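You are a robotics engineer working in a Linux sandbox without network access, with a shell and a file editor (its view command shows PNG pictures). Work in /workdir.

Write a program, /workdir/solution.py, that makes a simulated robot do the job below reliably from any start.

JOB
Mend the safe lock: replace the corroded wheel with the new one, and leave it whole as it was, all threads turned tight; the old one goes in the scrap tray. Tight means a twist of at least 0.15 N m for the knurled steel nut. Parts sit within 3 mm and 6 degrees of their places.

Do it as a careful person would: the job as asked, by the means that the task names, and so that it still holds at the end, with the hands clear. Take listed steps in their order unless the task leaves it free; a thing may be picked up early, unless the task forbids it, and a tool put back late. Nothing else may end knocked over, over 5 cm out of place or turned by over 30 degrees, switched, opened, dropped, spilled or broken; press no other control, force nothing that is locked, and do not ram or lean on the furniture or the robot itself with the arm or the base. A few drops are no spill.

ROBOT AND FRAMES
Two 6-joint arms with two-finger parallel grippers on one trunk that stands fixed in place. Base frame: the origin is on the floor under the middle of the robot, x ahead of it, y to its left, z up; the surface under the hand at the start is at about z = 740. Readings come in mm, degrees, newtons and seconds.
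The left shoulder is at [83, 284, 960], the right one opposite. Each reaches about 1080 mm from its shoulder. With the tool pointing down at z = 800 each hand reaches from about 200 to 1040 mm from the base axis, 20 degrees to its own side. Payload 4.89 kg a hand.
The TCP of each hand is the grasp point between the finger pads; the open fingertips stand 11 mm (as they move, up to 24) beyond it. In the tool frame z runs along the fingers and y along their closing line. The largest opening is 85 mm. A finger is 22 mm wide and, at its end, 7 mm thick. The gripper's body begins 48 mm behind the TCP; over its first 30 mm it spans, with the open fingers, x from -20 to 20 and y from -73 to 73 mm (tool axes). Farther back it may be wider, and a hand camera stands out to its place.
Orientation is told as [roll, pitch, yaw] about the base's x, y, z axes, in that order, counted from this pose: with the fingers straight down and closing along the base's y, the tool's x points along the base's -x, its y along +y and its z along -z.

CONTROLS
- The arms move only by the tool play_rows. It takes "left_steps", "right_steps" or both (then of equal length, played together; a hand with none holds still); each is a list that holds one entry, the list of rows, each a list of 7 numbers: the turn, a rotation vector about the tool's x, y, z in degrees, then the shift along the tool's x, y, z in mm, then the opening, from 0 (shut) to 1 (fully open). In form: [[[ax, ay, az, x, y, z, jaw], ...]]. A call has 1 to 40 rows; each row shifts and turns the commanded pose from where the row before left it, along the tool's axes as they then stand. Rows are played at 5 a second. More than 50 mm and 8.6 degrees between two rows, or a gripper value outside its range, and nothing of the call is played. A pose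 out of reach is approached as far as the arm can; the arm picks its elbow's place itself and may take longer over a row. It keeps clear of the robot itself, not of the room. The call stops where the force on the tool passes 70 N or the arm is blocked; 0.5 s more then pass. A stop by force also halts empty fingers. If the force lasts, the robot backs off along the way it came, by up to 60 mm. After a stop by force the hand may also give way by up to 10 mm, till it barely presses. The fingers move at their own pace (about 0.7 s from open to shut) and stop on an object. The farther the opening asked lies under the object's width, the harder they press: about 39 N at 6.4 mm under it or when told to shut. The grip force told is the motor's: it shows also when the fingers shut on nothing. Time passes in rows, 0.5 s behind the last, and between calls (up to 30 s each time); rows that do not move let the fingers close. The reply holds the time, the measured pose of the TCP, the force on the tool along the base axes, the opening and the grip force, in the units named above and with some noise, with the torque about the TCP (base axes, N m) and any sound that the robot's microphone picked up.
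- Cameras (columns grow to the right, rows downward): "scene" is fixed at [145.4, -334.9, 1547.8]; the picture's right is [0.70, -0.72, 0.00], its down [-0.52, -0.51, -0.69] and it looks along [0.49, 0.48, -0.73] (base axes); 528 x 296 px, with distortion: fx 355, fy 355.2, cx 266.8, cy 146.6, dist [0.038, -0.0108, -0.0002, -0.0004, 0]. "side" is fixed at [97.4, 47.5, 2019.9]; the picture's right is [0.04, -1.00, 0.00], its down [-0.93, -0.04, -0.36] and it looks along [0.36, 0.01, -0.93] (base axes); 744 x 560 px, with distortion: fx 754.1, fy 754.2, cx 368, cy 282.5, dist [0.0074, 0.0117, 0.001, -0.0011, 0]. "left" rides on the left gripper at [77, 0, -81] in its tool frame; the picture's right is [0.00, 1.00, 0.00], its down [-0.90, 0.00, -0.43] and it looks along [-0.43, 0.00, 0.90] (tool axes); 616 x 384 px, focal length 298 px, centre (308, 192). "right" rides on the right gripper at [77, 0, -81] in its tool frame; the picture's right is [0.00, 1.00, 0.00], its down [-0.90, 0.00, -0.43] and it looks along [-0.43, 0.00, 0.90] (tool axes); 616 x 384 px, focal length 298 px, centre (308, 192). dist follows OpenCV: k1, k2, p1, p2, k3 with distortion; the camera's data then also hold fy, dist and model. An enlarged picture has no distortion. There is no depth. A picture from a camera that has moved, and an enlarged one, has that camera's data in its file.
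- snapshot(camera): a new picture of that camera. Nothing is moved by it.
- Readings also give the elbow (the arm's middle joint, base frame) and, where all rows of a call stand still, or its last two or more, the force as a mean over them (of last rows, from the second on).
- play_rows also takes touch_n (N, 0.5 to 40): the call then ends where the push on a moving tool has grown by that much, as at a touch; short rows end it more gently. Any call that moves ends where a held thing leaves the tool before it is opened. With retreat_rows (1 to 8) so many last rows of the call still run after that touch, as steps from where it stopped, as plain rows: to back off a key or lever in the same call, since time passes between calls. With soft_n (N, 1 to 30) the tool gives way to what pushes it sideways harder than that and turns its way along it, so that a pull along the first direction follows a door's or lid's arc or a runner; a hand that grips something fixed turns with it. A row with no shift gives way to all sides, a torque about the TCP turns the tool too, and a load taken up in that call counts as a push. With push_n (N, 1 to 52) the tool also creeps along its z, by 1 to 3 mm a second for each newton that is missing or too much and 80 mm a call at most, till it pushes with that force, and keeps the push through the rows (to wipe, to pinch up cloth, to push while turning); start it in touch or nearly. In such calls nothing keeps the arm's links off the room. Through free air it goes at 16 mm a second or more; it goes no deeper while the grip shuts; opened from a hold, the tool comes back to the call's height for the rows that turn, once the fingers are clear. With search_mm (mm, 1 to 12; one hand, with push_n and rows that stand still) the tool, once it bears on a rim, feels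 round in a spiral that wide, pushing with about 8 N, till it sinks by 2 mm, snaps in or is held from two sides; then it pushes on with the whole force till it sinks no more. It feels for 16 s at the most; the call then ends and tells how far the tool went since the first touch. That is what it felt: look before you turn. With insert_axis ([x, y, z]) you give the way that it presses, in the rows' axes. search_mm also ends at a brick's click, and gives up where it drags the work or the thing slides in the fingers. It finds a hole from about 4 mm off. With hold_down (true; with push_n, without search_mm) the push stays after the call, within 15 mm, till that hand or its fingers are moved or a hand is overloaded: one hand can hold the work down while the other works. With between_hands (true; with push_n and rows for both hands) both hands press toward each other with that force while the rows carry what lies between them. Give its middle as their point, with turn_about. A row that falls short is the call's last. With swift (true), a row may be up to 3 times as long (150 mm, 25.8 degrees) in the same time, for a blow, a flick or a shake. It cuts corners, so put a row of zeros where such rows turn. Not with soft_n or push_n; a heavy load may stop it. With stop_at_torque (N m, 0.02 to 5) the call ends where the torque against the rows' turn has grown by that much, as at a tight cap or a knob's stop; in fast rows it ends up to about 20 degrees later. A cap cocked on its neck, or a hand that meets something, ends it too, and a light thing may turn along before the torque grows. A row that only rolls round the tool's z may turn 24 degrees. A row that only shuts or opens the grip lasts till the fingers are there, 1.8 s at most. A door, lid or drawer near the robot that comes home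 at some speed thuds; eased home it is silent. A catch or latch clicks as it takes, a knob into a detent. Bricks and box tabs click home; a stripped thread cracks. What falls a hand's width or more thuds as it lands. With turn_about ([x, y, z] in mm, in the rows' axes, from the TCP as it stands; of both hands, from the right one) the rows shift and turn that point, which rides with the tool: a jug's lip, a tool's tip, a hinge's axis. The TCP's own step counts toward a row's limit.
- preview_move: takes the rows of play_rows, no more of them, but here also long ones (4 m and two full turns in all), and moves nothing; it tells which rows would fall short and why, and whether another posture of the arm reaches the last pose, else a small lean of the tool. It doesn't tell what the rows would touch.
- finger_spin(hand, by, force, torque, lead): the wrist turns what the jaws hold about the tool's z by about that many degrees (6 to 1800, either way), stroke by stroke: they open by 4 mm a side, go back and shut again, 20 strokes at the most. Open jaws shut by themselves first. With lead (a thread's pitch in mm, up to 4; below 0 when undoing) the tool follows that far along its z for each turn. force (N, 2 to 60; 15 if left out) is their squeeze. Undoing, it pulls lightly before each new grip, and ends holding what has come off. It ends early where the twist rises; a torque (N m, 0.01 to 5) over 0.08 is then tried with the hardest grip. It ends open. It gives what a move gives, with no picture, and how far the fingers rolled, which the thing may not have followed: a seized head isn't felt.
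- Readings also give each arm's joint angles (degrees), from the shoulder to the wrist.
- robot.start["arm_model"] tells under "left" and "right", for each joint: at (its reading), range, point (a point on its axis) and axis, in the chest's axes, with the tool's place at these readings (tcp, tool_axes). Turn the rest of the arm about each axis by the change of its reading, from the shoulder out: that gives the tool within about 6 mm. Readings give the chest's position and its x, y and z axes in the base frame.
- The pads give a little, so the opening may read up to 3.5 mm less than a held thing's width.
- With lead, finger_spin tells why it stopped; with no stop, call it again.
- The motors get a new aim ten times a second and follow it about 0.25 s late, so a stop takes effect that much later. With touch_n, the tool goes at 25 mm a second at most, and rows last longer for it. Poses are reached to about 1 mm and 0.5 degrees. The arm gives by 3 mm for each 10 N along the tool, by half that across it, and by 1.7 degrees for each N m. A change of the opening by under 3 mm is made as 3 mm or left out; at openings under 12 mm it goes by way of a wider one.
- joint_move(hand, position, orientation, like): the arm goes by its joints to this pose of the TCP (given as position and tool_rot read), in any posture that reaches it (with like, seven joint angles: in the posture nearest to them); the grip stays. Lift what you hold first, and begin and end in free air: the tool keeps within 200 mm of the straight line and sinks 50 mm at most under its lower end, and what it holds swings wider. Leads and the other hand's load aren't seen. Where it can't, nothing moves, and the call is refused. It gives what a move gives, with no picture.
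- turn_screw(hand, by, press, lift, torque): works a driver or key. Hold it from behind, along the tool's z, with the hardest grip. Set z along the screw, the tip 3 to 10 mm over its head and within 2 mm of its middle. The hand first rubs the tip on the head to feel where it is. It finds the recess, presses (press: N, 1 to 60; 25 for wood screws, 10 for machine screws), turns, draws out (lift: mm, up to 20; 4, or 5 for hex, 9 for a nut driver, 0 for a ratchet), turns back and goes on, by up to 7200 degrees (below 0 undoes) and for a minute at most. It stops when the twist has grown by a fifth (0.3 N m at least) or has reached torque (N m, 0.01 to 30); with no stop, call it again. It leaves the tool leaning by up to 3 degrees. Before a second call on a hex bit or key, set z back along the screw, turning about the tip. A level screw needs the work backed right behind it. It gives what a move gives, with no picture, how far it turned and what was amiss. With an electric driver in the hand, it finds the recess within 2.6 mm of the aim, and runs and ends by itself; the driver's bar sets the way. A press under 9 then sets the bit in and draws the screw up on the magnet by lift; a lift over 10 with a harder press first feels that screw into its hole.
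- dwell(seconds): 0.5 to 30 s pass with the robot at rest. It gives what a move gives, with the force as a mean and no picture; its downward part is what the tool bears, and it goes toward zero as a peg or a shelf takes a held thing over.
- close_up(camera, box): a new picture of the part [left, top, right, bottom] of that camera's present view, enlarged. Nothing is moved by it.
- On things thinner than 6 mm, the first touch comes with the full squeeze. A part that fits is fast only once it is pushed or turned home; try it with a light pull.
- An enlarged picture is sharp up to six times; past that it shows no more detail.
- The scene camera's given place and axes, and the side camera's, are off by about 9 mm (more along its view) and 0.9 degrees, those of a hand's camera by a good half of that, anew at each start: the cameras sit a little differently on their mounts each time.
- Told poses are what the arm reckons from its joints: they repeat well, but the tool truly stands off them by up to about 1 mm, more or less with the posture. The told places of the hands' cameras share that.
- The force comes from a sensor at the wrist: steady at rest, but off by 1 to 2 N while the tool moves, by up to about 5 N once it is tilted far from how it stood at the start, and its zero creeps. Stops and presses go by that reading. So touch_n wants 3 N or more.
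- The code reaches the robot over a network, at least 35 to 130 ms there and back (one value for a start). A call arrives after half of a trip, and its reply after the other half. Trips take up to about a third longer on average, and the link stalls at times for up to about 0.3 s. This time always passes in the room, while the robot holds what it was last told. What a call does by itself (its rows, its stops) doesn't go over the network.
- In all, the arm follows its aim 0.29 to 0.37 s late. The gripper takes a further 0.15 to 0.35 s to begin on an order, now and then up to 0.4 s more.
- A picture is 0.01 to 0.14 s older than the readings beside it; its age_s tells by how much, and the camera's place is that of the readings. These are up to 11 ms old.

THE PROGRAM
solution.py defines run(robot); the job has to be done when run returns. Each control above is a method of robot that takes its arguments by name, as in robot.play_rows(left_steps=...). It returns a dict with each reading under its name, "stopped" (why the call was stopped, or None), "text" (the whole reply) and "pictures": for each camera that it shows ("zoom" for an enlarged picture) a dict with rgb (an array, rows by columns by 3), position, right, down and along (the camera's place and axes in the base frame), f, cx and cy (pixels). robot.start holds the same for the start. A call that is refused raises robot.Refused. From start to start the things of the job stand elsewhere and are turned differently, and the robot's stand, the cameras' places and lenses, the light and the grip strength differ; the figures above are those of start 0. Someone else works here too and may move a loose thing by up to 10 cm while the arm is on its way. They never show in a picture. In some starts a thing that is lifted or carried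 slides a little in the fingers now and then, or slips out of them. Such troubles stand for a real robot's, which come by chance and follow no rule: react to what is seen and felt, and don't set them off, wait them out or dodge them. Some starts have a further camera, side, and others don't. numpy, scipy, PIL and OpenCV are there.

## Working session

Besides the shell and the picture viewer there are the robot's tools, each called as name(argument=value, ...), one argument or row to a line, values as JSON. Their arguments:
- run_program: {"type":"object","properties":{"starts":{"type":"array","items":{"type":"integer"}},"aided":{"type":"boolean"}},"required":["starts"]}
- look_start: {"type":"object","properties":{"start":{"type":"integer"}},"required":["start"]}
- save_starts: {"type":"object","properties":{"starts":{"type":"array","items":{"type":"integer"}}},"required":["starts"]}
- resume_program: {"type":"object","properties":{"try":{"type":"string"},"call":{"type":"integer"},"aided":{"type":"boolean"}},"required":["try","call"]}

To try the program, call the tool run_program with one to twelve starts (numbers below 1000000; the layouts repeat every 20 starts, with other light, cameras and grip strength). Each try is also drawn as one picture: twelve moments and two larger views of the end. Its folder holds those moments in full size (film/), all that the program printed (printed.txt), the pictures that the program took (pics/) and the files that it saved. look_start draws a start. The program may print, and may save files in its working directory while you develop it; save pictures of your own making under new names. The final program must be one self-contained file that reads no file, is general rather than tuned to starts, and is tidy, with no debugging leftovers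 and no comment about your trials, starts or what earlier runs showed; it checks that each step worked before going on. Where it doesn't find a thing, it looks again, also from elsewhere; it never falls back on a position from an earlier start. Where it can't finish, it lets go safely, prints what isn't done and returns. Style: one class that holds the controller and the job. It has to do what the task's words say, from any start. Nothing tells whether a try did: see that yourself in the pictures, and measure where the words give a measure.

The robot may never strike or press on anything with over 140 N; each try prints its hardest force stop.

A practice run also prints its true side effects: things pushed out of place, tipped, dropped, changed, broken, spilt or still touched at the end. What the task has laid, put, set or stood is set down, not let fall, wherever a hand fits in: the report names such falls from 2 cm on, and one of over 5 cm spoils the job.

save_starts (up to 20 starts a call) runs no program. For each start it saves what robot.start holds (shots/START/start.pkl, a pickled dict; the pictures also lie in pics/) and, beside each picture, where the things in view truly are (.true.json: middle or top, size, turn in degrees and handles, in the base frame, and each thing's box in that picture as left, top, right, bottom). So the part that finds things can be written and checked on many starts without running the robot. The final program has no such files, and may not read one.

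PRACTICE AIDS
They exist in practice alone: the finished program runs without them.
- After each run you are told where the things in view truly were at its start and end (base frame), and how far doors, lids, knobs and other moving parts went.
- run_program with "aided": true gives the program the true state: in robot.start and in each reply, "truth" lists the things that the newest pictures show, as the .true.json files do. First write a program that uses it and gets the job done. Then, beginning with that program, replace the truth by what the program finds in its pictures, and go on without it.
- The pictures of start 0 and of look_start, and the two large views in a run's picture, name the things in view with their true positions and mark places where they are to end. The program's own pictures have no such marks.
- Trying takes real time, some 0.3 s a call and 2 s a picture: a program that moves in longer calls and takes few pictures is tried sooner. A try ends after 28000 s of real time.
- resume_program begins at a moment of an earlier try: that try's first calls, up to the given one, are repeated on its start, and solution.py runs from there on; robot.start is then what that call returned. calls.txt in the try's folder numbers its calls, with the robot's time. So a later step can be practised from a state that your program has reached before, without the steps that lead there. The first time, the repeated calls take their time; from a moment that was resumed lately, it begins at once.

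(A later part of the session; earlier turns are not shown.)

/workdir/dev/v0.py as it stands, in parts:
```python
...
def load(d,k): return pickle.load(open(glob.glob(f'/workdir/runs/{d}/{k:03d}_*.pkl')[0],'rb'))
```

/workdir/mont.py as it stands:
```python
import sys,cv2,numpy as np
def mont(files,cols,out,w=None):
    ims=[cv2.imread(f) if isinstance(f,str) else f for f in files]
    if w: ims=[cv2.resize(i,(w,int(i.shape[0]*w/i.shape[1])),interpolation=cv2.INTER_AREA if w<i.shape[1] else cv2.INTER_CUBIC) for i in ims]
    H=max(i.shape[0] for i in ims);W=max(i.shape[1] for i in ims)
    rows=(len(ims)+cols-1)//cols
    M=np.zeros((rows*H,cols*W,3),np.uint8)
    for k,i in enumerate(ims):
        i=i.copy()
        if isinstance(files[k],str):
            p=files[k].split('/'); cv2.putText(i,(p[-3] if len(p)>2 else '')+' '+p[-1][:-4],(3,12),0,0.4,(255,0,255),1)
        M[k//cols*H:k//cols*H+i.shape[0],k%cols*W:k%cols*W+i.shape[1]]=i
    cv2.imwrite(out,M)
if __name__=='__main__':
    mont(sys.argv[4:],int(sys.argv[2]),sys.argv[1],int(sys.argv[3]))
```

```bash
cd /workdir; f(){ sed -e 's/play_r//; s/stopped in row/row/; s/(left hand): the force on the tool changed by as[a-z ]*/TOUCH/; s/\[\] *//g; s/, /,/g' | cut -c1-200; }
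echo S5; grep -A8 "^PUT wheel" runs/007_start5/log.txt | tail -5| f;  grep "done_" runs/007_start5/log.txt | f; tail -6 runs/007_start5/log.txt | f
echo S9; sed -n '/^PUT knurled/,$p' runs/007_start9/log.txt | f | grep -v "^ *{} .*w 2[12]\.[0-9] [0-9.]* *$" ; sed -n '/^PUT knurled/,$p' runs/007_start9/log.txt | f | grep -A14 "seated" | head -12
for s in 0 1 8; do echo S$s; grep -B4 -A4 LOST runs/007_start$s/log.txt | f | head -5;  tail -2 runs/007_start$s/log.txt | grep -o "{'name': 'knurled[^}]*}"; done
```

```text
S5
shot 40 target_wheel [('wheel',[635.0,83.0,768.0],-90.0,0),('ock plate',[635.0,69.0,775.0],-90.0,0)]
shot 41 put_wheel [('wheel',[635.0,82.0,807.0],-90.0,0)]
inhand [  0.5   0.2 -27.5] 0.0
    {} t 365.4 [634.4,82.0,827.1] [0.0,0.2,-0.4] F [-0.4,-0.4,-1.0] T [0.05,-0.06,0.01] w 26.0 29.7 
    {'touch_n': 6} t 367.9 [634.1,82.6,816.5] [0.0,0.2,-0.4] F [-0.2,0.2,0.4] T [0.09,0.02,0.01] w 26.0 29.6 ['row 10 TOUCH'] 
shot 42 done_wheel [('wheel',[635.0,83.0,768.0],-90.0,0),('wheel',[635.0,83.0,777.0],-89.0,0),('ock plate',[635.0,69.0,775.0],-90.0,0)]
shot 46 done_cam [('wheel',[635.0,83.0,768.0],-90.0,0),('wheel',[635.0,83.0,777.0],-89.0,0),('drive cam',[635.0,83.0,786.0],-91.0,0),('ock plate',[635.0,69.0,775.0],-90.0,0)]
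shot 50 done_arm [('wheel',[635.0,83.0,768.0],-90.0,0),('wheel',[635.0,83.0,777.0],-89.0,0),('drive cam',[635.0,83.0,786.0],-91.0,0),('ock plate',[635.0,69.0,775.0],-90.0,0)]
shot 55 done_cover [('wheel',[635.0,83.0,768.0],-90.0,0),('wheel',[635.0,83.0,777.0],-89.0,0),('drive cam',[635.0,83.0,786.0],-91.0,0),('ock cover',[635.0,69.0,784.0],-90.0,0),('ock plate',[635.0,69.0
shot 60 done_nut [('wheel',[635.0,83.0,768.0],-90.0,0),('wheel',[635.0,83.0,777.0],-89.0,0),('drive cam',[635.0,83.0,786.0],-91.0,0),('ock cover',[635.0,69.0,784.0],-90.0,0),('ock plate',[635.0,69.0,7
shot 65 done_nut 
    s.z(850,w=32); s.unwind(); s.lockshot('done_nut')
  File "solution.py",line 73,in true
    t=c[0]; yaw=(t['yaw']+90+180)%360-180
      ~^^^
IndexError: list index out of range

real 1052.8882732391357
S9
PUT knurled steel nut
shot 57 target_nut [('wheel',[685.0,-16.0,768.0],-90.0,0),('wheel',[685.0,-16.0,777.0],-90.0,0),('drive cam',[685.0,-16.0,786.0],-89.0,0),(' drop arm',[701.0,-48.0,790.0],-90.0,1),('ock cover',[685.0,
shot 58 put_nut [('steel nut',[713.0,10.0,826.0],37.0,0)]
inhand [  0.7  -1.6 -26.1] 127.0
    {'touch_n': 6} t 438.4 [711.2,12.8,834.6] [-0.2,0.1,119.8] F [0.4,-0.1,1.2] T [0.04,0.08,0.01] w 21.7 28.5 ['row 8 TOUCH'] 
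depth left 6.5
    {'push_n': 5} t 442.4 [711.1,12.7,833.6] [0.1,0.1,162.5] F [-4.3,0.7,3.5] T [-0.05,-0.1,0.01] w 21.3 28.5 
    {'touch_n': 6} t 444.1 [711.2,12.7,833.6] [0.2,0.1,162.4] F [-3.1,-1.3,-4.0] T [-0.11,-0.1,-0.02] w 21.3 28.6 
    {'stop_at_torque': 0.1} t 453.7 [711.8,12.6,835.4] [0.0,0.0,173.2] F [0.1,-1.2,2.5] T [0.15,0.05,0.04] w 22.0 28.6 
    {'stop_at_torque': 0.1} t 462.9 [711.8,12.4,833.7] [0.1,0.1,172.9] F [0.2,-0.1,2.7] T [0.04,0.04,0.02] w 22.0 29.2 
    {'stop_at_torque': 0.1} t 471.7 [711.9,12.3,832.0] [0.0,0.1,173.4] F [-0.1,0.1,-0.4] T [-0.02,-0.02,0.03] w 22.0 29.2 
    {'stop_at_torque': 0.1} t 483.9 [711.3,12.7,831.1] [0.1,0.0,172.5] F [-3.0,-2.0,0.3] T [0.15,0.0,0.03] w 22.0 29.0 
    {'stop_at_torque': 0.1} t 496.8 [711.8,12.5,831.3] [0.1,0.0,173.2] F [0.4,0.1,-0.4] T [-0.02,0.06,-0.03] w 22.0 28.9 
    {'stop_at_torque': 0.1} t 508.7 [711.7,12.9,832.2] [0.0,0.2,-68.0] F [0.4,0.1,1.2] T [0.05,0.04,-0.09] w 21.3 28.6 ['row 19 (left hand): the torque grew by the amount asked; th'] 
shot 59 seated [('steel nut',[712.0,13.0,809.0],37.0,0)]
    {} t 512.7 [711.7,12.6,832.4] [0.1,0.2,38.0] F [0.4,0.1,0.3] T [-0.03,0.04,0.03] w 30.4 0.1 
    {} t 534.2 [711.7,12.5,832.3] [0.1,0.2,-9.9] F [0.2,0.8,0.9] T [-0.12,0.03,0.03] w 30.0 0.1 
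    {} t 535.7 [711.3,12.5,849.6] [0.1,0.2,-9.9] F [-0.6,-0.7,-0.7] T [0.1,-0.09,-0.01] w 32.7 0.0 
    {} t 536.6 [711.6,12.6,850.3] [0.1,0.2,-0.4] F [0.4,0.1,0.6] T [-0.05,0.07,-0.02] w 32.7 0.0 
shot 60 done_nut [('wheel',[685.0,-16.0,768.0],-90.0,0),('wheel',[685.0,-15.0,777.0],-90.0,0),('drive cam',[685.0,-15.0,786.0],-89.0,0),(' drop arm',[701.0,-48.0,790.0],-90.0,1),('ock cover',[685.0,-3
PICK knurled steel nut
    {} t 538.5 [509.9,-76.4,850.7] [0.2,0.0,0.1] F [0.2,0.2,0.4] T [-0.02,0.05,-0.01] w 32.7 0.0 
    {} t 539.9 [510.5,-76.5,791.8] [0.1,0.2,0.1] F [0.5,0.3,0.8] T [-0.07,0.06,0.03] w 32.7 0.0 
shot 61 pick_nut [('steel nut',[510.0,-75.0,746.0],-75.0,0)]
    {} t 540.8 [510.3,-76.4,780.2] [0.1,0.2,0.1] F [-0.3,-0.2,0.3] T [0.03,-0.04,0.01] w 32.7 0.1 
    {'touch_n': 5} t 542.3 [510.3,-76.3,766.7] [0.1,0.1,0.1] F [0.6,-0.3,1.1] T [0.03,0.08,0.0] w 32.7 0.2 
PUT knurled steel nut
shot 62 target_nut [('wheel',[685.0,-16.0,768.0],-90.0,0),('wheel',[685.0,-15.0,777.0],-90.0,0),('drive cam',[685.0,-15.0,786.0],-89.0,0),('ock cover',[685.0,-30.0,784.0],-90.0,0),('ock plate',[685.0,
shot 63 put_nut [('steel nut',[659.0,-72.0,826.0],45.0,0)]
inhand [  0.6  -1.1 -27.2] 135.0
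    {'touch_n': 6} t 553.8 [657.6,-70.2,835.0] [0.1,0.1,120.2] F [0.7,-0.6,1.2] T [0.07,0.12,0.01] w 21.3 29.2 ['row 7 TOUCH'] 
depth left 5.7999999999999545
    {'push_n': 5} t 557.8 [657.2,-70.6,834.0] [0.2,0.0,155.3] F [-3.2,0.5,4.7] T [0.04,0.02,0.04] w 21.3 29.0 
    {'touch_n': 6} t 559.8 [657.2,-70.6,834.0] [0.2,0.0,155.3] F [-0.4,-0.6,-0.3] T [0.05,0.02,0.0] w 21.3 28.5 ['row 5 TOUCH'] 
    {'stop_at_torque': 0.1} t 569.0 [657.8,-70.9,833.4] [0.0,-0.2,165.5] F [-1.3,-4.1,2.1] T [0.08,0.01,0.04] w 22.0 28.9 
    {'stop_at_torque': 0.1} t 578.2 [656.5,-70.2,831.9] [0.0,-0.3,165.7] F [-4.6,-0.7,2.8] T [0.06,0.12,0.04] w 22.0 29.1 
    {'stop_at_torque': 0.1} t 588.1 [657.7,-70.5,830.2] [0.0,0.1,165.8] F [0.4,-1.3,0.6] T [0.12,0.04,0.04] w 21.7 29.4 
    {'stop_at_torque': 0.1} t 600.4 [657.8,-70.6,828.9] [-0.2,0.0,165.5] F [0.0,-1.1,-2.5] T [0.11,-0.02,-0.01] w 21.7 29.0 
    {'stop_at_torque': 0.1} t 612.9 [657.1,-70.4,830.2] [0.0,-0.4,165.2] F [-3.1,-2.3,0.9] T [0.14,0.01,0.03] w 21.3 29.1 
    {'stop_at_torque': 0.1} t 624.2 [657.5,-70.2,829.4] [-0.3,0.2,-60.2] F [-1.4,-0.1,0.3] T [0.14,-0.08,-0.1] w 21.3 28.8 ['row 19 (left hand): the torque grew by the amount asked; th'] 
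shot 64 seated [('steel nut',[658.0,-70.0,809.0],45.0,0)]
    {} t 628.3 [657.5,-70.5,829.5] [0.2,0.2,30.8] F [-0.4,-0.3,1.1] T [0.04,-0.06,0.01] w 30.4 0.0 
   finger {'by': 180,'force': 30,'torque': 0.25,'lead': 1.0} t 642.0 [657.3,-70.4,829.5] [0.1,0.2,13.0] F [-0.7,0.0,0.5] T [0.01,-0.09,0.01] w 32.3 0.0 ['fingers rolled: 0.0','strokes: 2','stopped: th
    {} t 642.9 [657.4,-70.4,849.9] [0.1,0.2,13.0] F [-0.2,-0.2,-0.3] T [0.03,0.0,0.0] w 32.3 0.1 
    {} t 644.1 [657.4,-70.6,850.1] [0.1,0.2,-0.3] F [-0.8,-0.7,0.2] T [0.1,-0.12,-0.02] w 32.3 0.1 
shot 65 done_nut [('wheel',[685.0,-15.0,768.0],-90.0,0),('wheel',[685.0,-15.0,777.0],-91.0,0),('drive cam',[685.0,-15.0,786.0],-90.0,0),(' drop arm',[700.0,-47.0,790.0],-90.0,1),('ock cover',[685.0,-2
    {} t 645.4 [657.1,-70.5,950.0] [0.1,0.2,-0.2] F [-0.2,-0.8,0.2] T [0.13,-0.03,-0.02] w 32.3 0.0 
real 1182.1888072490692
shot 59 seated [('steel nut',[712.0,13.0,809.0],37.0,0)]
    {} t 512.7 [711.7,12.6,832.4] [0.1,0.2,38.0] F [0.4,0.1,0.3] T [-0.03,0.04,0.03] w 30.4 0.1 
    {} t 514.4 [711.7,12.5,832.4] [0.1,0.2,38.0] F [0.0,0.2,1.7] T [-0.02,0.12,0.03] w 22.0 29.3 
    {} t 515.9 [711.7,12.5,832.4] [0.1,0.2,34.2] F [0.6,-0.7,0.2] T [0.11,0.06,0.15] w 22.0 28.8 
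    {} t 517.4 [711.7,12.5,832.4] [0.1,0.2,30.1] F [-0.7,0.8,0.4] T [-0.06,0.02,0.07] w 22.0 29.1 
    {} t 518.9 [711.7,12.5,832.4] [0.1,0.2,25.9] F [0.6,-0.5,-0.1] T [0.02,0.01,0.02] w 21.7 28.9 
    {} t 520.4 [711.7,12.5,832.4] [0.1,0.2,22.2] F [-1.0,0.5,0.6] T [-0.05,-0.07,0.07] w 21.7 28.6 
    {} t 521.9 [711.7,12.5,832.4] [0.1,0.2,18.2] F [0.7,-0.4,-0.3] T [0.09,0.06,0.12] w 21.3 28.7 
    {} t 523.5 [711.7,12.5,832.4] [0.1,0.2,14.3] F [-0.5,0.2,0.7] T [-0.1,-0.02,0.14] w 21.3 28.8 
    {} t 525.0 [711.7,12.5,832.3] [0.1,0.2,10.3] F [0.5,0.5,0.7] T [-0.07,0.13,0.2] w 21.7 29.1 
    {} t 526.5 [711.7,12.5,832.3] [0.1,0.2,6.2] F [0.6,-0.1,0.2] T [0.18,0.06,0.17] w 21.7 29.3 
    {} t 528.0 [711.7,12.5,832.3] [0.1,0.2,2.1] F [0.3,-0.1,0.7] T [0.14,0.05,0.16] w 21.7 29.0 
S0
LAY knurled steel nut
    {} t 208.1 [662.3,61.9,850.3] [0.0,0.1,0.4] F [0.3,-0.1,-0.5] T [0.01,0.07,0.02] w 22.0 38.6 
shot 16 held_nut [('steel nut',[662.0,62.0,829.0],-85.0,0)]
    {} t 209.9 [508.7,49.7,850.6] [0.0,0.0,-0.1] F [0.7,0.3,0.3] T [-0.05,0.12,0.01] w 0.0 31.8 ['row 5 (left hand): the held thing left the tool; the comman'] 
LOST
{'name': 'knurled steel nut', 'centre': [574.0, 54.0, 746.0], 'size': [22.0, 22.0, 13.0], 'yaw': -83.0, 'tilt': 0, 'foot_top_z': [740.0, 753.0]}
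{'name': 'knurled steel nut', 'centre': [459.0, -25.0, 746.0], 'size': [22.0, 22.0, 13.0], 'yaw': -76.0, 'tilt': 0, 'foot_top_z': [740.0, 753.0]}
S1
    {'touch_n': 5} t 415.6 [561.8,-55.1,766.1] [-0.1,0.2,0.1] F [-0.4,-0.2,0.5] T [0.02,-0.08,0.02] w 34.3 0.2 
    {} t 417.1 [561.7,-55.1,765.9] [-0.1,0.2,0.1] F [-0.4,-0.2,0.5] T [0.02,-0.09,0.01] w 21.1 19.8 
PUT knurled steel nut
    {} t 418.3 [561.5,-55.0,803.8] [-0.2,0.2,0.1] F [-0.2,-0.1,-0.1] T [0.04,-0.02,0.01] w 0.0 14.6 ['row 5 (left hand): the held thing left the tool; the comman'] 
LOST
{'name': 'knurled steel nut', 'centre': [560.0, -55.0, 746.0], 'size': [22.0, 22.0, 13.0], 'yaw': -74.0, 'tilt': 0, 'foot_top_z': [740.0, 753.0]}
{'name': 'knurled steel nut', 'centre': [559.0, -125.0, 746.0], 'size': [22.0, 22.0, 13.0], 'yaw': -75.0, 'tilt': 0, 'foot_top_z': [740.0, 753.0]}
S8
LAY knurled steel nut
    {} t 120.6 [707.3,-72.7,850.1] [0.2,0.0,0.1] F [-1.2,0.1,-0.9] T [-0.01,-0.18,-0.01] w 21.1 42.0 
shot 13 held_nut [('steel nut',[708.0,-72.0,828.0],-77.0,0)]
    {} t 122.2 [560.0,-74.8,850.8] [0.1,-0.1,-0.3] F [-0.7,0.3,0.0] T [-0.02,-0.09,-0.01] w 0.0 30.1 ['row 4 (left hand): the held thing left the tool; the comman'] 
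LOST
{'name': 'knurled steel nut', 'centre': [762.0, 12.0, 809.0], 'size': [22.0, 22.0, 13.0], 'yaw': -90.0, 'tilt': 0, 'foot_top_z': [802.0, 815.0]}
{'name': 'knurled steel nut', 'centre': [590.0, -140.0, 746.0], 'size': [22.0, 22.0, 13.0], 'yaw': 97.0, 'tilt': 180, 'foot_top_z': [740.0, 753.0]}
```

```bash
cd /workdir; cat > f.sh <<'E'
sed -e 's/play_r//; s/stopped in row/row/; s/(left hand): the force on the tool changed by as[a-z ]*/TOUCH/; s/\[\] *//g; s/, /,/g' | cut -c1-${1:-200}
E
grep -h finger runs/007*/log.txt | sh f.sh 300; grep -A12 "^shot 64" runs/007_start5/log.txt | sh f.sh | head -8; for s in 4 5 7; do grep -A15 "^shot 59" runs/007_start$s/log.txt | awk '{print $(NF-5),$(NF-2)}' | tr '\n' ' '; echo; done; for s in 4 7; do  grep -A12 "^shot 63" runs/007_start$s/log.txt | sh f.sh 150; done
python3 - <<'E'
import pickle,glob,cv2
from mont import mont
ims=[]
for d,k in ((5,64),(5,65),(5,50),(2,50),(8,14),(8,15)):
        f=glob.glob(f'runs/007_start{d}/{k:03d}*.pkl')[0]
        ims.append(pickle.load(open(f,'rb'))['pic']['rgb'][:,:,::-1])
mont(ims,3,'pics/m.png',500)
E
```

```text
   finger {'by': 180,'force': 30,'torque': 0.25,'lead': 1.0} t 728.8 [694.8,-86.1,804.8] [-0.2,0.2,30.8] F [0.2,-0.2,-0.4] T [-0.01,0.04,-0.01] w 0.0 22.3 ['fingers rolled: 0.0','strokes: 0','stopped: the jaws are shut,and hold nothing'] 
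   finger {'by': 180,'force': 30,'torque': 0.25,'lead': 1.0} t 646.1 [607.0,-24.6,833.1] [0.0,-0.4,14.7] F [-0.2,-0.4,-0.2] T [0.07,-0.02,-0.01] w 32.4 0.0 ['fingers rolled: 9.0','strokes: 2','stopped: the twist at the wrist rose to the torque asked for'] 
   finger {'by': 180,'force': 30,'torque': 0.25,'lead': 1.0} t 699.9 [610.0,26.0,836.1] [0.0,-0.1,35.7] F [-0.2,-1.8,-0.3] T [0.25,-0.03,0.01] w 0.0 24.6 ['fingers rolled: 0.0','strokes: 0','stopped: the jaws are shut,and hold nothing'] 
   finger {'by': 180,'force': 30,'torque': 0.25,'lead': 1.0} t 631.9 [610.1,26.4,829.0] [0.2,0.3,18.3] F [-0.6,0.0,-0.4] T [0.0,-0.09,0.01] w 32.5 0.1 ['fingers rolled: 8.0','strokes: 2','stopped: the twist at the wrist rose to the torque asked for'] 
   finger {'by': 180,'force': 30,'torque': 0.25,'lead': 1.0} t 642.0 [657.3,-70.4,829.5] [0.1,0.2,13.0] F [-0.7,0.0,0.5] T [0.01,-0.09,0.01] w 32.3 0.0 ['fingers rolled: 0.0','strokes: 2','stopped: the twist at the wrist rose to the torque asked for'] 
shot 64 seated 
    {} t 697.0 [610.0,26.0,836.1] [0.0,-0.1,35.7] F [-0.6,-1.8,-0.2] T [0.24,-0.1,-0.01] w 30.0 0.0 
   finger {'by': 180,'force': 30,'torque': 0.25,'lead': 1.0} t 699.9 [610.0,26.0,836.1] [0.0,-0.1,35.7] F [-0.2,-1.8,-0.3] T [0.25,-0.03,0.01] w 0.0 24.6 ['fingers rolled: 0.0','strokes: 0','stopped: 
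    {} t 701.6 [609.8,25.8,849.8] [0.0,-0.1,35.7] F [-0.2,-0.9,-0.5] T [0.13,-0.03,0.0] w 32.0 0.0 
    {} t 702.8 [609.7,25.8,849.8] [-0.1,-0.1,-0.2] F [0.3,-1.1,-0.2] T [0.15,0.03,0.0] w 32.0 0.0 
shot 65 done_nut 
Traceback (most recent call last):
  File "solution.py",line 177,in run
nut', 809.0], 0.0] 0.1 -0.05] 41.5 0.11] 41.3 0.16] 42.0 0.22] 41.8 0.18] 41.3 0.26] 41.8 0.21] 41.2 0.12] 41.5 0.15] 41.7 0.11] 42.2 0.06] 41.8 0.13] 42.1 0.13] 42.0 -0.01] 0.1 
nut', 809.0], 0.01] 0.0 -0.02] 29.9 0.06] 29.8 0.14] 29.6 0.14] 29.7 0.22] 29.9 0.2] 30.4 0.23] 29.8 0.1] 29.9 0.1] 29.7 0.14] 29.6 0.06] 29.6 0.14] 30.2 0.15] 30.2 0.01] 0.1 
nut', 809.0], 0.0] 0.0 -0.03] 38.8 0.09] 38.4 0.19] 38.3 0.13] 39.4 0.26] 39.0 0.18] 38.6 0.28] 38.6 0.0] 0.2 -0.03] 0.1 -0.01] 0.0 plate', 775.0], 
shot 63 put_nut [('steel nut',[607.0,-26.0,826.0],45.0,1)]
inhand [  0.4  -0.8 -26.6] 135.0
    {} t 556.4 [606.7,-25.0,842.5] [0.1,-0.1,119.4] F [-0.4,-0.3,-0.4] T [0.04,-0.05,-0.01] w 21.1 41.9 
    {'touch_n': 6} t 558.5 [606.9,-25.2,837.3] [0.1,-0.1,119.4] F [-0.5,-0.3,0.6] T [0.04,-0.05,0.01] w 21.1 41.8 ['row 7 TOUCH'] 
depth left 8.699999999999932
    {'push_n': 5} t 562.6 [605.5,-24.5,834.4] [-0.1,-0.4,156.1] F [-5.2,2.1,5.0] T [0.03,0.01,0.01] w 21.1 41.9 
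    {'touch_n': 6} t 564.4 [605.5,-24.5,834.4] [-0.1,-0.3,156.2] F [-2.9,-0.1,-5.3] T [0.14,0.02,-0.03] w 21.1 41.9 
    {} t 570.4 [606.9,-25.6,838.0] [0.0,0.1,137.2] F [-1.8,-2.5,-0.2] T [0.03,0.02,0.0] w 21.8 41.3 
    {'stop_at_torque': 0.1} t 573.9 [607.6,-25.2,836.7] [-0.1,0.2,167.1] F [2.2,1.6,1.9] T [-0.06,0.02,0.01] w 21.8 41.9 
    {} t 579.0 [606.6,-25.1,836.5] [0.1,-0.1,136.6] F [-0.4,-0.7,-0.2] T [0.0,0.03,0.01] w 21.8 41.6 
    {'stop_at_torque': 0.1} t 582.6 [606.5,-24.9,835.8] [0.0,0.2,166.9] F [-0.6,-0.7,2.6] T [0.03,0.02,0.02] w 21.8 41.9 
    {} t 587.5 [606.2,-24.9,835.5] [-0.2,-0.3,136.6] F [-0.9,-1.0,0.4] T [0.01,-0.02,0.01] w 21.4 41.5 
    {'stop_at_torque': 0.1} t 591.1 [606.6,-25.1,834.4] [-0.1,-0.1,166.4] F [-0.6,0.3,2.3] T [-0.03,-0.06,0.01] w 21.4 41.6 
shot 63 put_nut [('steel nut',[610.0,26.0,827.0],47.0,1)]
inhand [  0.4  -0.6 -26.1] 137.0
    {} t 536.7 [609.8,26.7,842.5] [0.0,-0.1,121.6] F [-0.8,0.0,-1.1] T [0.0,-0.12,0.01] w 21.3 38.0 
    {'touch_n': 6} t 538.7 [610.2,26.5,836.7] [0.0,-0.1,121.6] F [0.1,0.7,0.1] T [-0.1,-0.02,0.02] w 21.3 39.1 ['row 7 TOUCH'] 
depth left 8.600000000000023
    {'push_n': 5} t 542.8 [608.4,27.6,833.6] [-0.4,-0.2,160.4] F [-6.2,5.3,5.5] T [-0.09,0.01,0.04] w 21.3 38.7 
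    {'touch_n': 6} t 544.6 [609.1,27.2,833.1] [-0.4,-0.4,160.0] F [-3.5,1.9,0.1] T [-0.03,-0.02,0.03] w 21.3 38.3 ['row 5 TOUCH'] 
    {} t 550.5 [610.2,26.5,833.7] [0.0,-0.1,140.8] F [0.9,2.7,-0.8] T [-0.06,-0.12,0.03] w 22.0 38.6 
    {'stop_at_torque': 0.1} t 554.0 [610.2,26.6,832.8] [-0.1,0.0,170.8] F [-0.3,-0.2,2.4] T [0.07,-0.05,0.03] w 22.0 39.5 
    {} t 559.1 [610.2,26.6,832.3] [0.1,-0.2,141.0] F [0.6,1.4,-0.8] T [-0.08,-0.05,0.03] w 22.0 38.5 
    {'stop_at_torque': 0.1} t 562.7 [610.0,26.7,831.4] [0.0,-0.1,170.9] F [-0.6,1.3,2.7] T [-0.15,-0.1,0.04] w 22.0 38.6 
    {} t 568.0 [609.9,26.6,830.7] [0.0,-0.1,141.0] F [0.2,0.7,0.1] T [-0.03,-0.04,0.02] w 22.0 38.6 
    {'stop_at_torque': 0.1} t 571.5 [610.1,26.6,829.8] [0.0,-0.1,170.9] F [-0.6,1.1,2.6] T [-0.13,-0.08,0.03] w 21.7 39.0 awk: cmd. line:1: (FILENAME=- FNR=14) fatal: attempt to access field -1
```

View /workdir/pics/m.png

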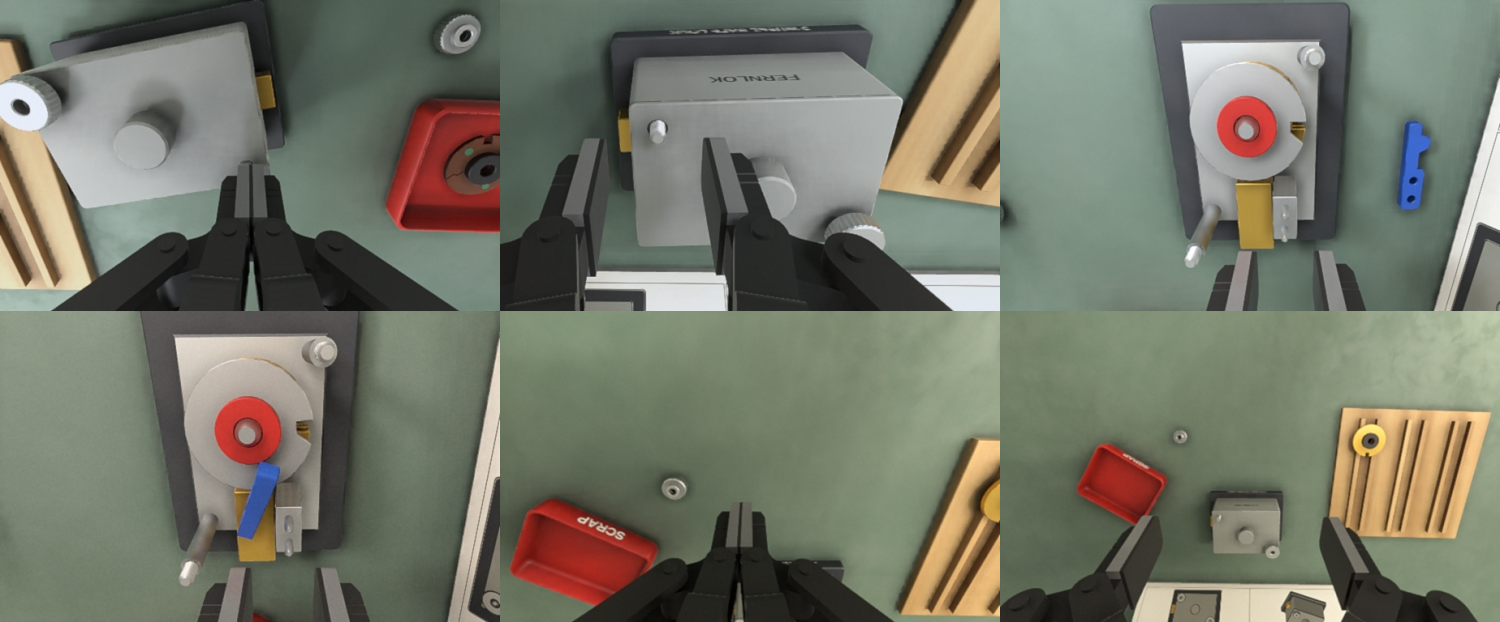

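```bash
cd /workdir; ls runs/007_start9/*.pkl | xargs -n1 basename | tr '\n' ' '; grep -E "^shot.*(pick|laid)_arm" runs/007_start1/log.txt; python3 - <<'E'
import pickle,glob,cv2
from mont import mont
ims=[]
for d,k in ((9,'geo_arm'),(9,'geo_cam'),(9,'held_wheel'),(9,'bare'),(9,'put_arm'),(9,'put_wheel'),(9,'put_cover'),(9,'target_nut')):
        f=sorted(glob.glob(f'runs/007_start{d}/*{k}.pkl'))[0]
        ims.append(pickle.load(open(f,'rb'))['pic']['rgb'][:,:,::-1])
a=pickle.load(open(glob.glob('runs/007_start5/064*.pkl')[0],'rb'))['pic']['rgb'][:,:,::-1]
ims.append(cv2.resize(a[0:82,484:616],(616,384),interpolation=cv2.INTER_CUBIC))
mont(ims,3,'pics/m.png')
E
```

```text
001_over.pkl 002_over.pkl 003_cal.pkl 004_cal.pkl 005_cal.pkl 006_cal.pkl 007_over.pkl 008_cal.pkl 009_cal.pkl 010_cal.pkl 011_cal.pkl 012_pick_nut.pkl 013_held_nut.pkl 014_laid_nut.pkl 015_pick_nut.pkl 016_held_nut.pkl 017_laid_nut.pkl 018_pick_cover.pkl 019_held_cover.pkl 020_laid_cover.pkl 021_open.pkl 022_pick_arm.pkl 023_held_arm.pkl 024_laid_arm.pkl 025_geo_arm.pkl 026_pick_cam.pkl 027_held_cam.pkl 028_laid_cam.pkl 029_geo_cam.pkl 030_pick_wheel.pkl 031_tray.pkl 032_held_wheel.pkl 033_laid_wheel.pkl 034_intray.pkl 035_bare.pkl 036_bare.pkl 037_bare.pkl 038_bare.pkl 039_pick_wheel.pkl 040_target_wheel.pkl 041_put_wheel.pkl 042_done_wheel.pkl 043_pick_cam.pkl 044_target_cam.pkl 045_put_cam.pkl 046_done_cam.pkl 047_pick_arm.pkl 048_target_arm.pkl 049_put_arm.pkl 050_done_arm.pkl 051_over.pkl 052_pick_cover.pkl 053_target_cover.pkl 054_put_cover.pkl 055_done_cover.pkl 056_pick_nut.pkl 057_target_nut.pkl 058_put_nut.pkl 059_seated.pkl 060_done_nut.pkl 061_pick_nut.pkl 062_target_nut.pkl 063_put_nut.pkl 064_seated.pkl 065_done_nut.pkl shot 22 pick_arm [(' drop arm', [750.0, -99.0, 790.0], -90.0, 1)]
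shot 24 laid_arm [(' drop arm', [629.0, -121.0, 744.0], -90.0, 0)]
shot 47 pick_arm []
shot 48 pick_arm [(' drop arm', [634.0, -47.0, 744.0], -90.0, 0)]
```

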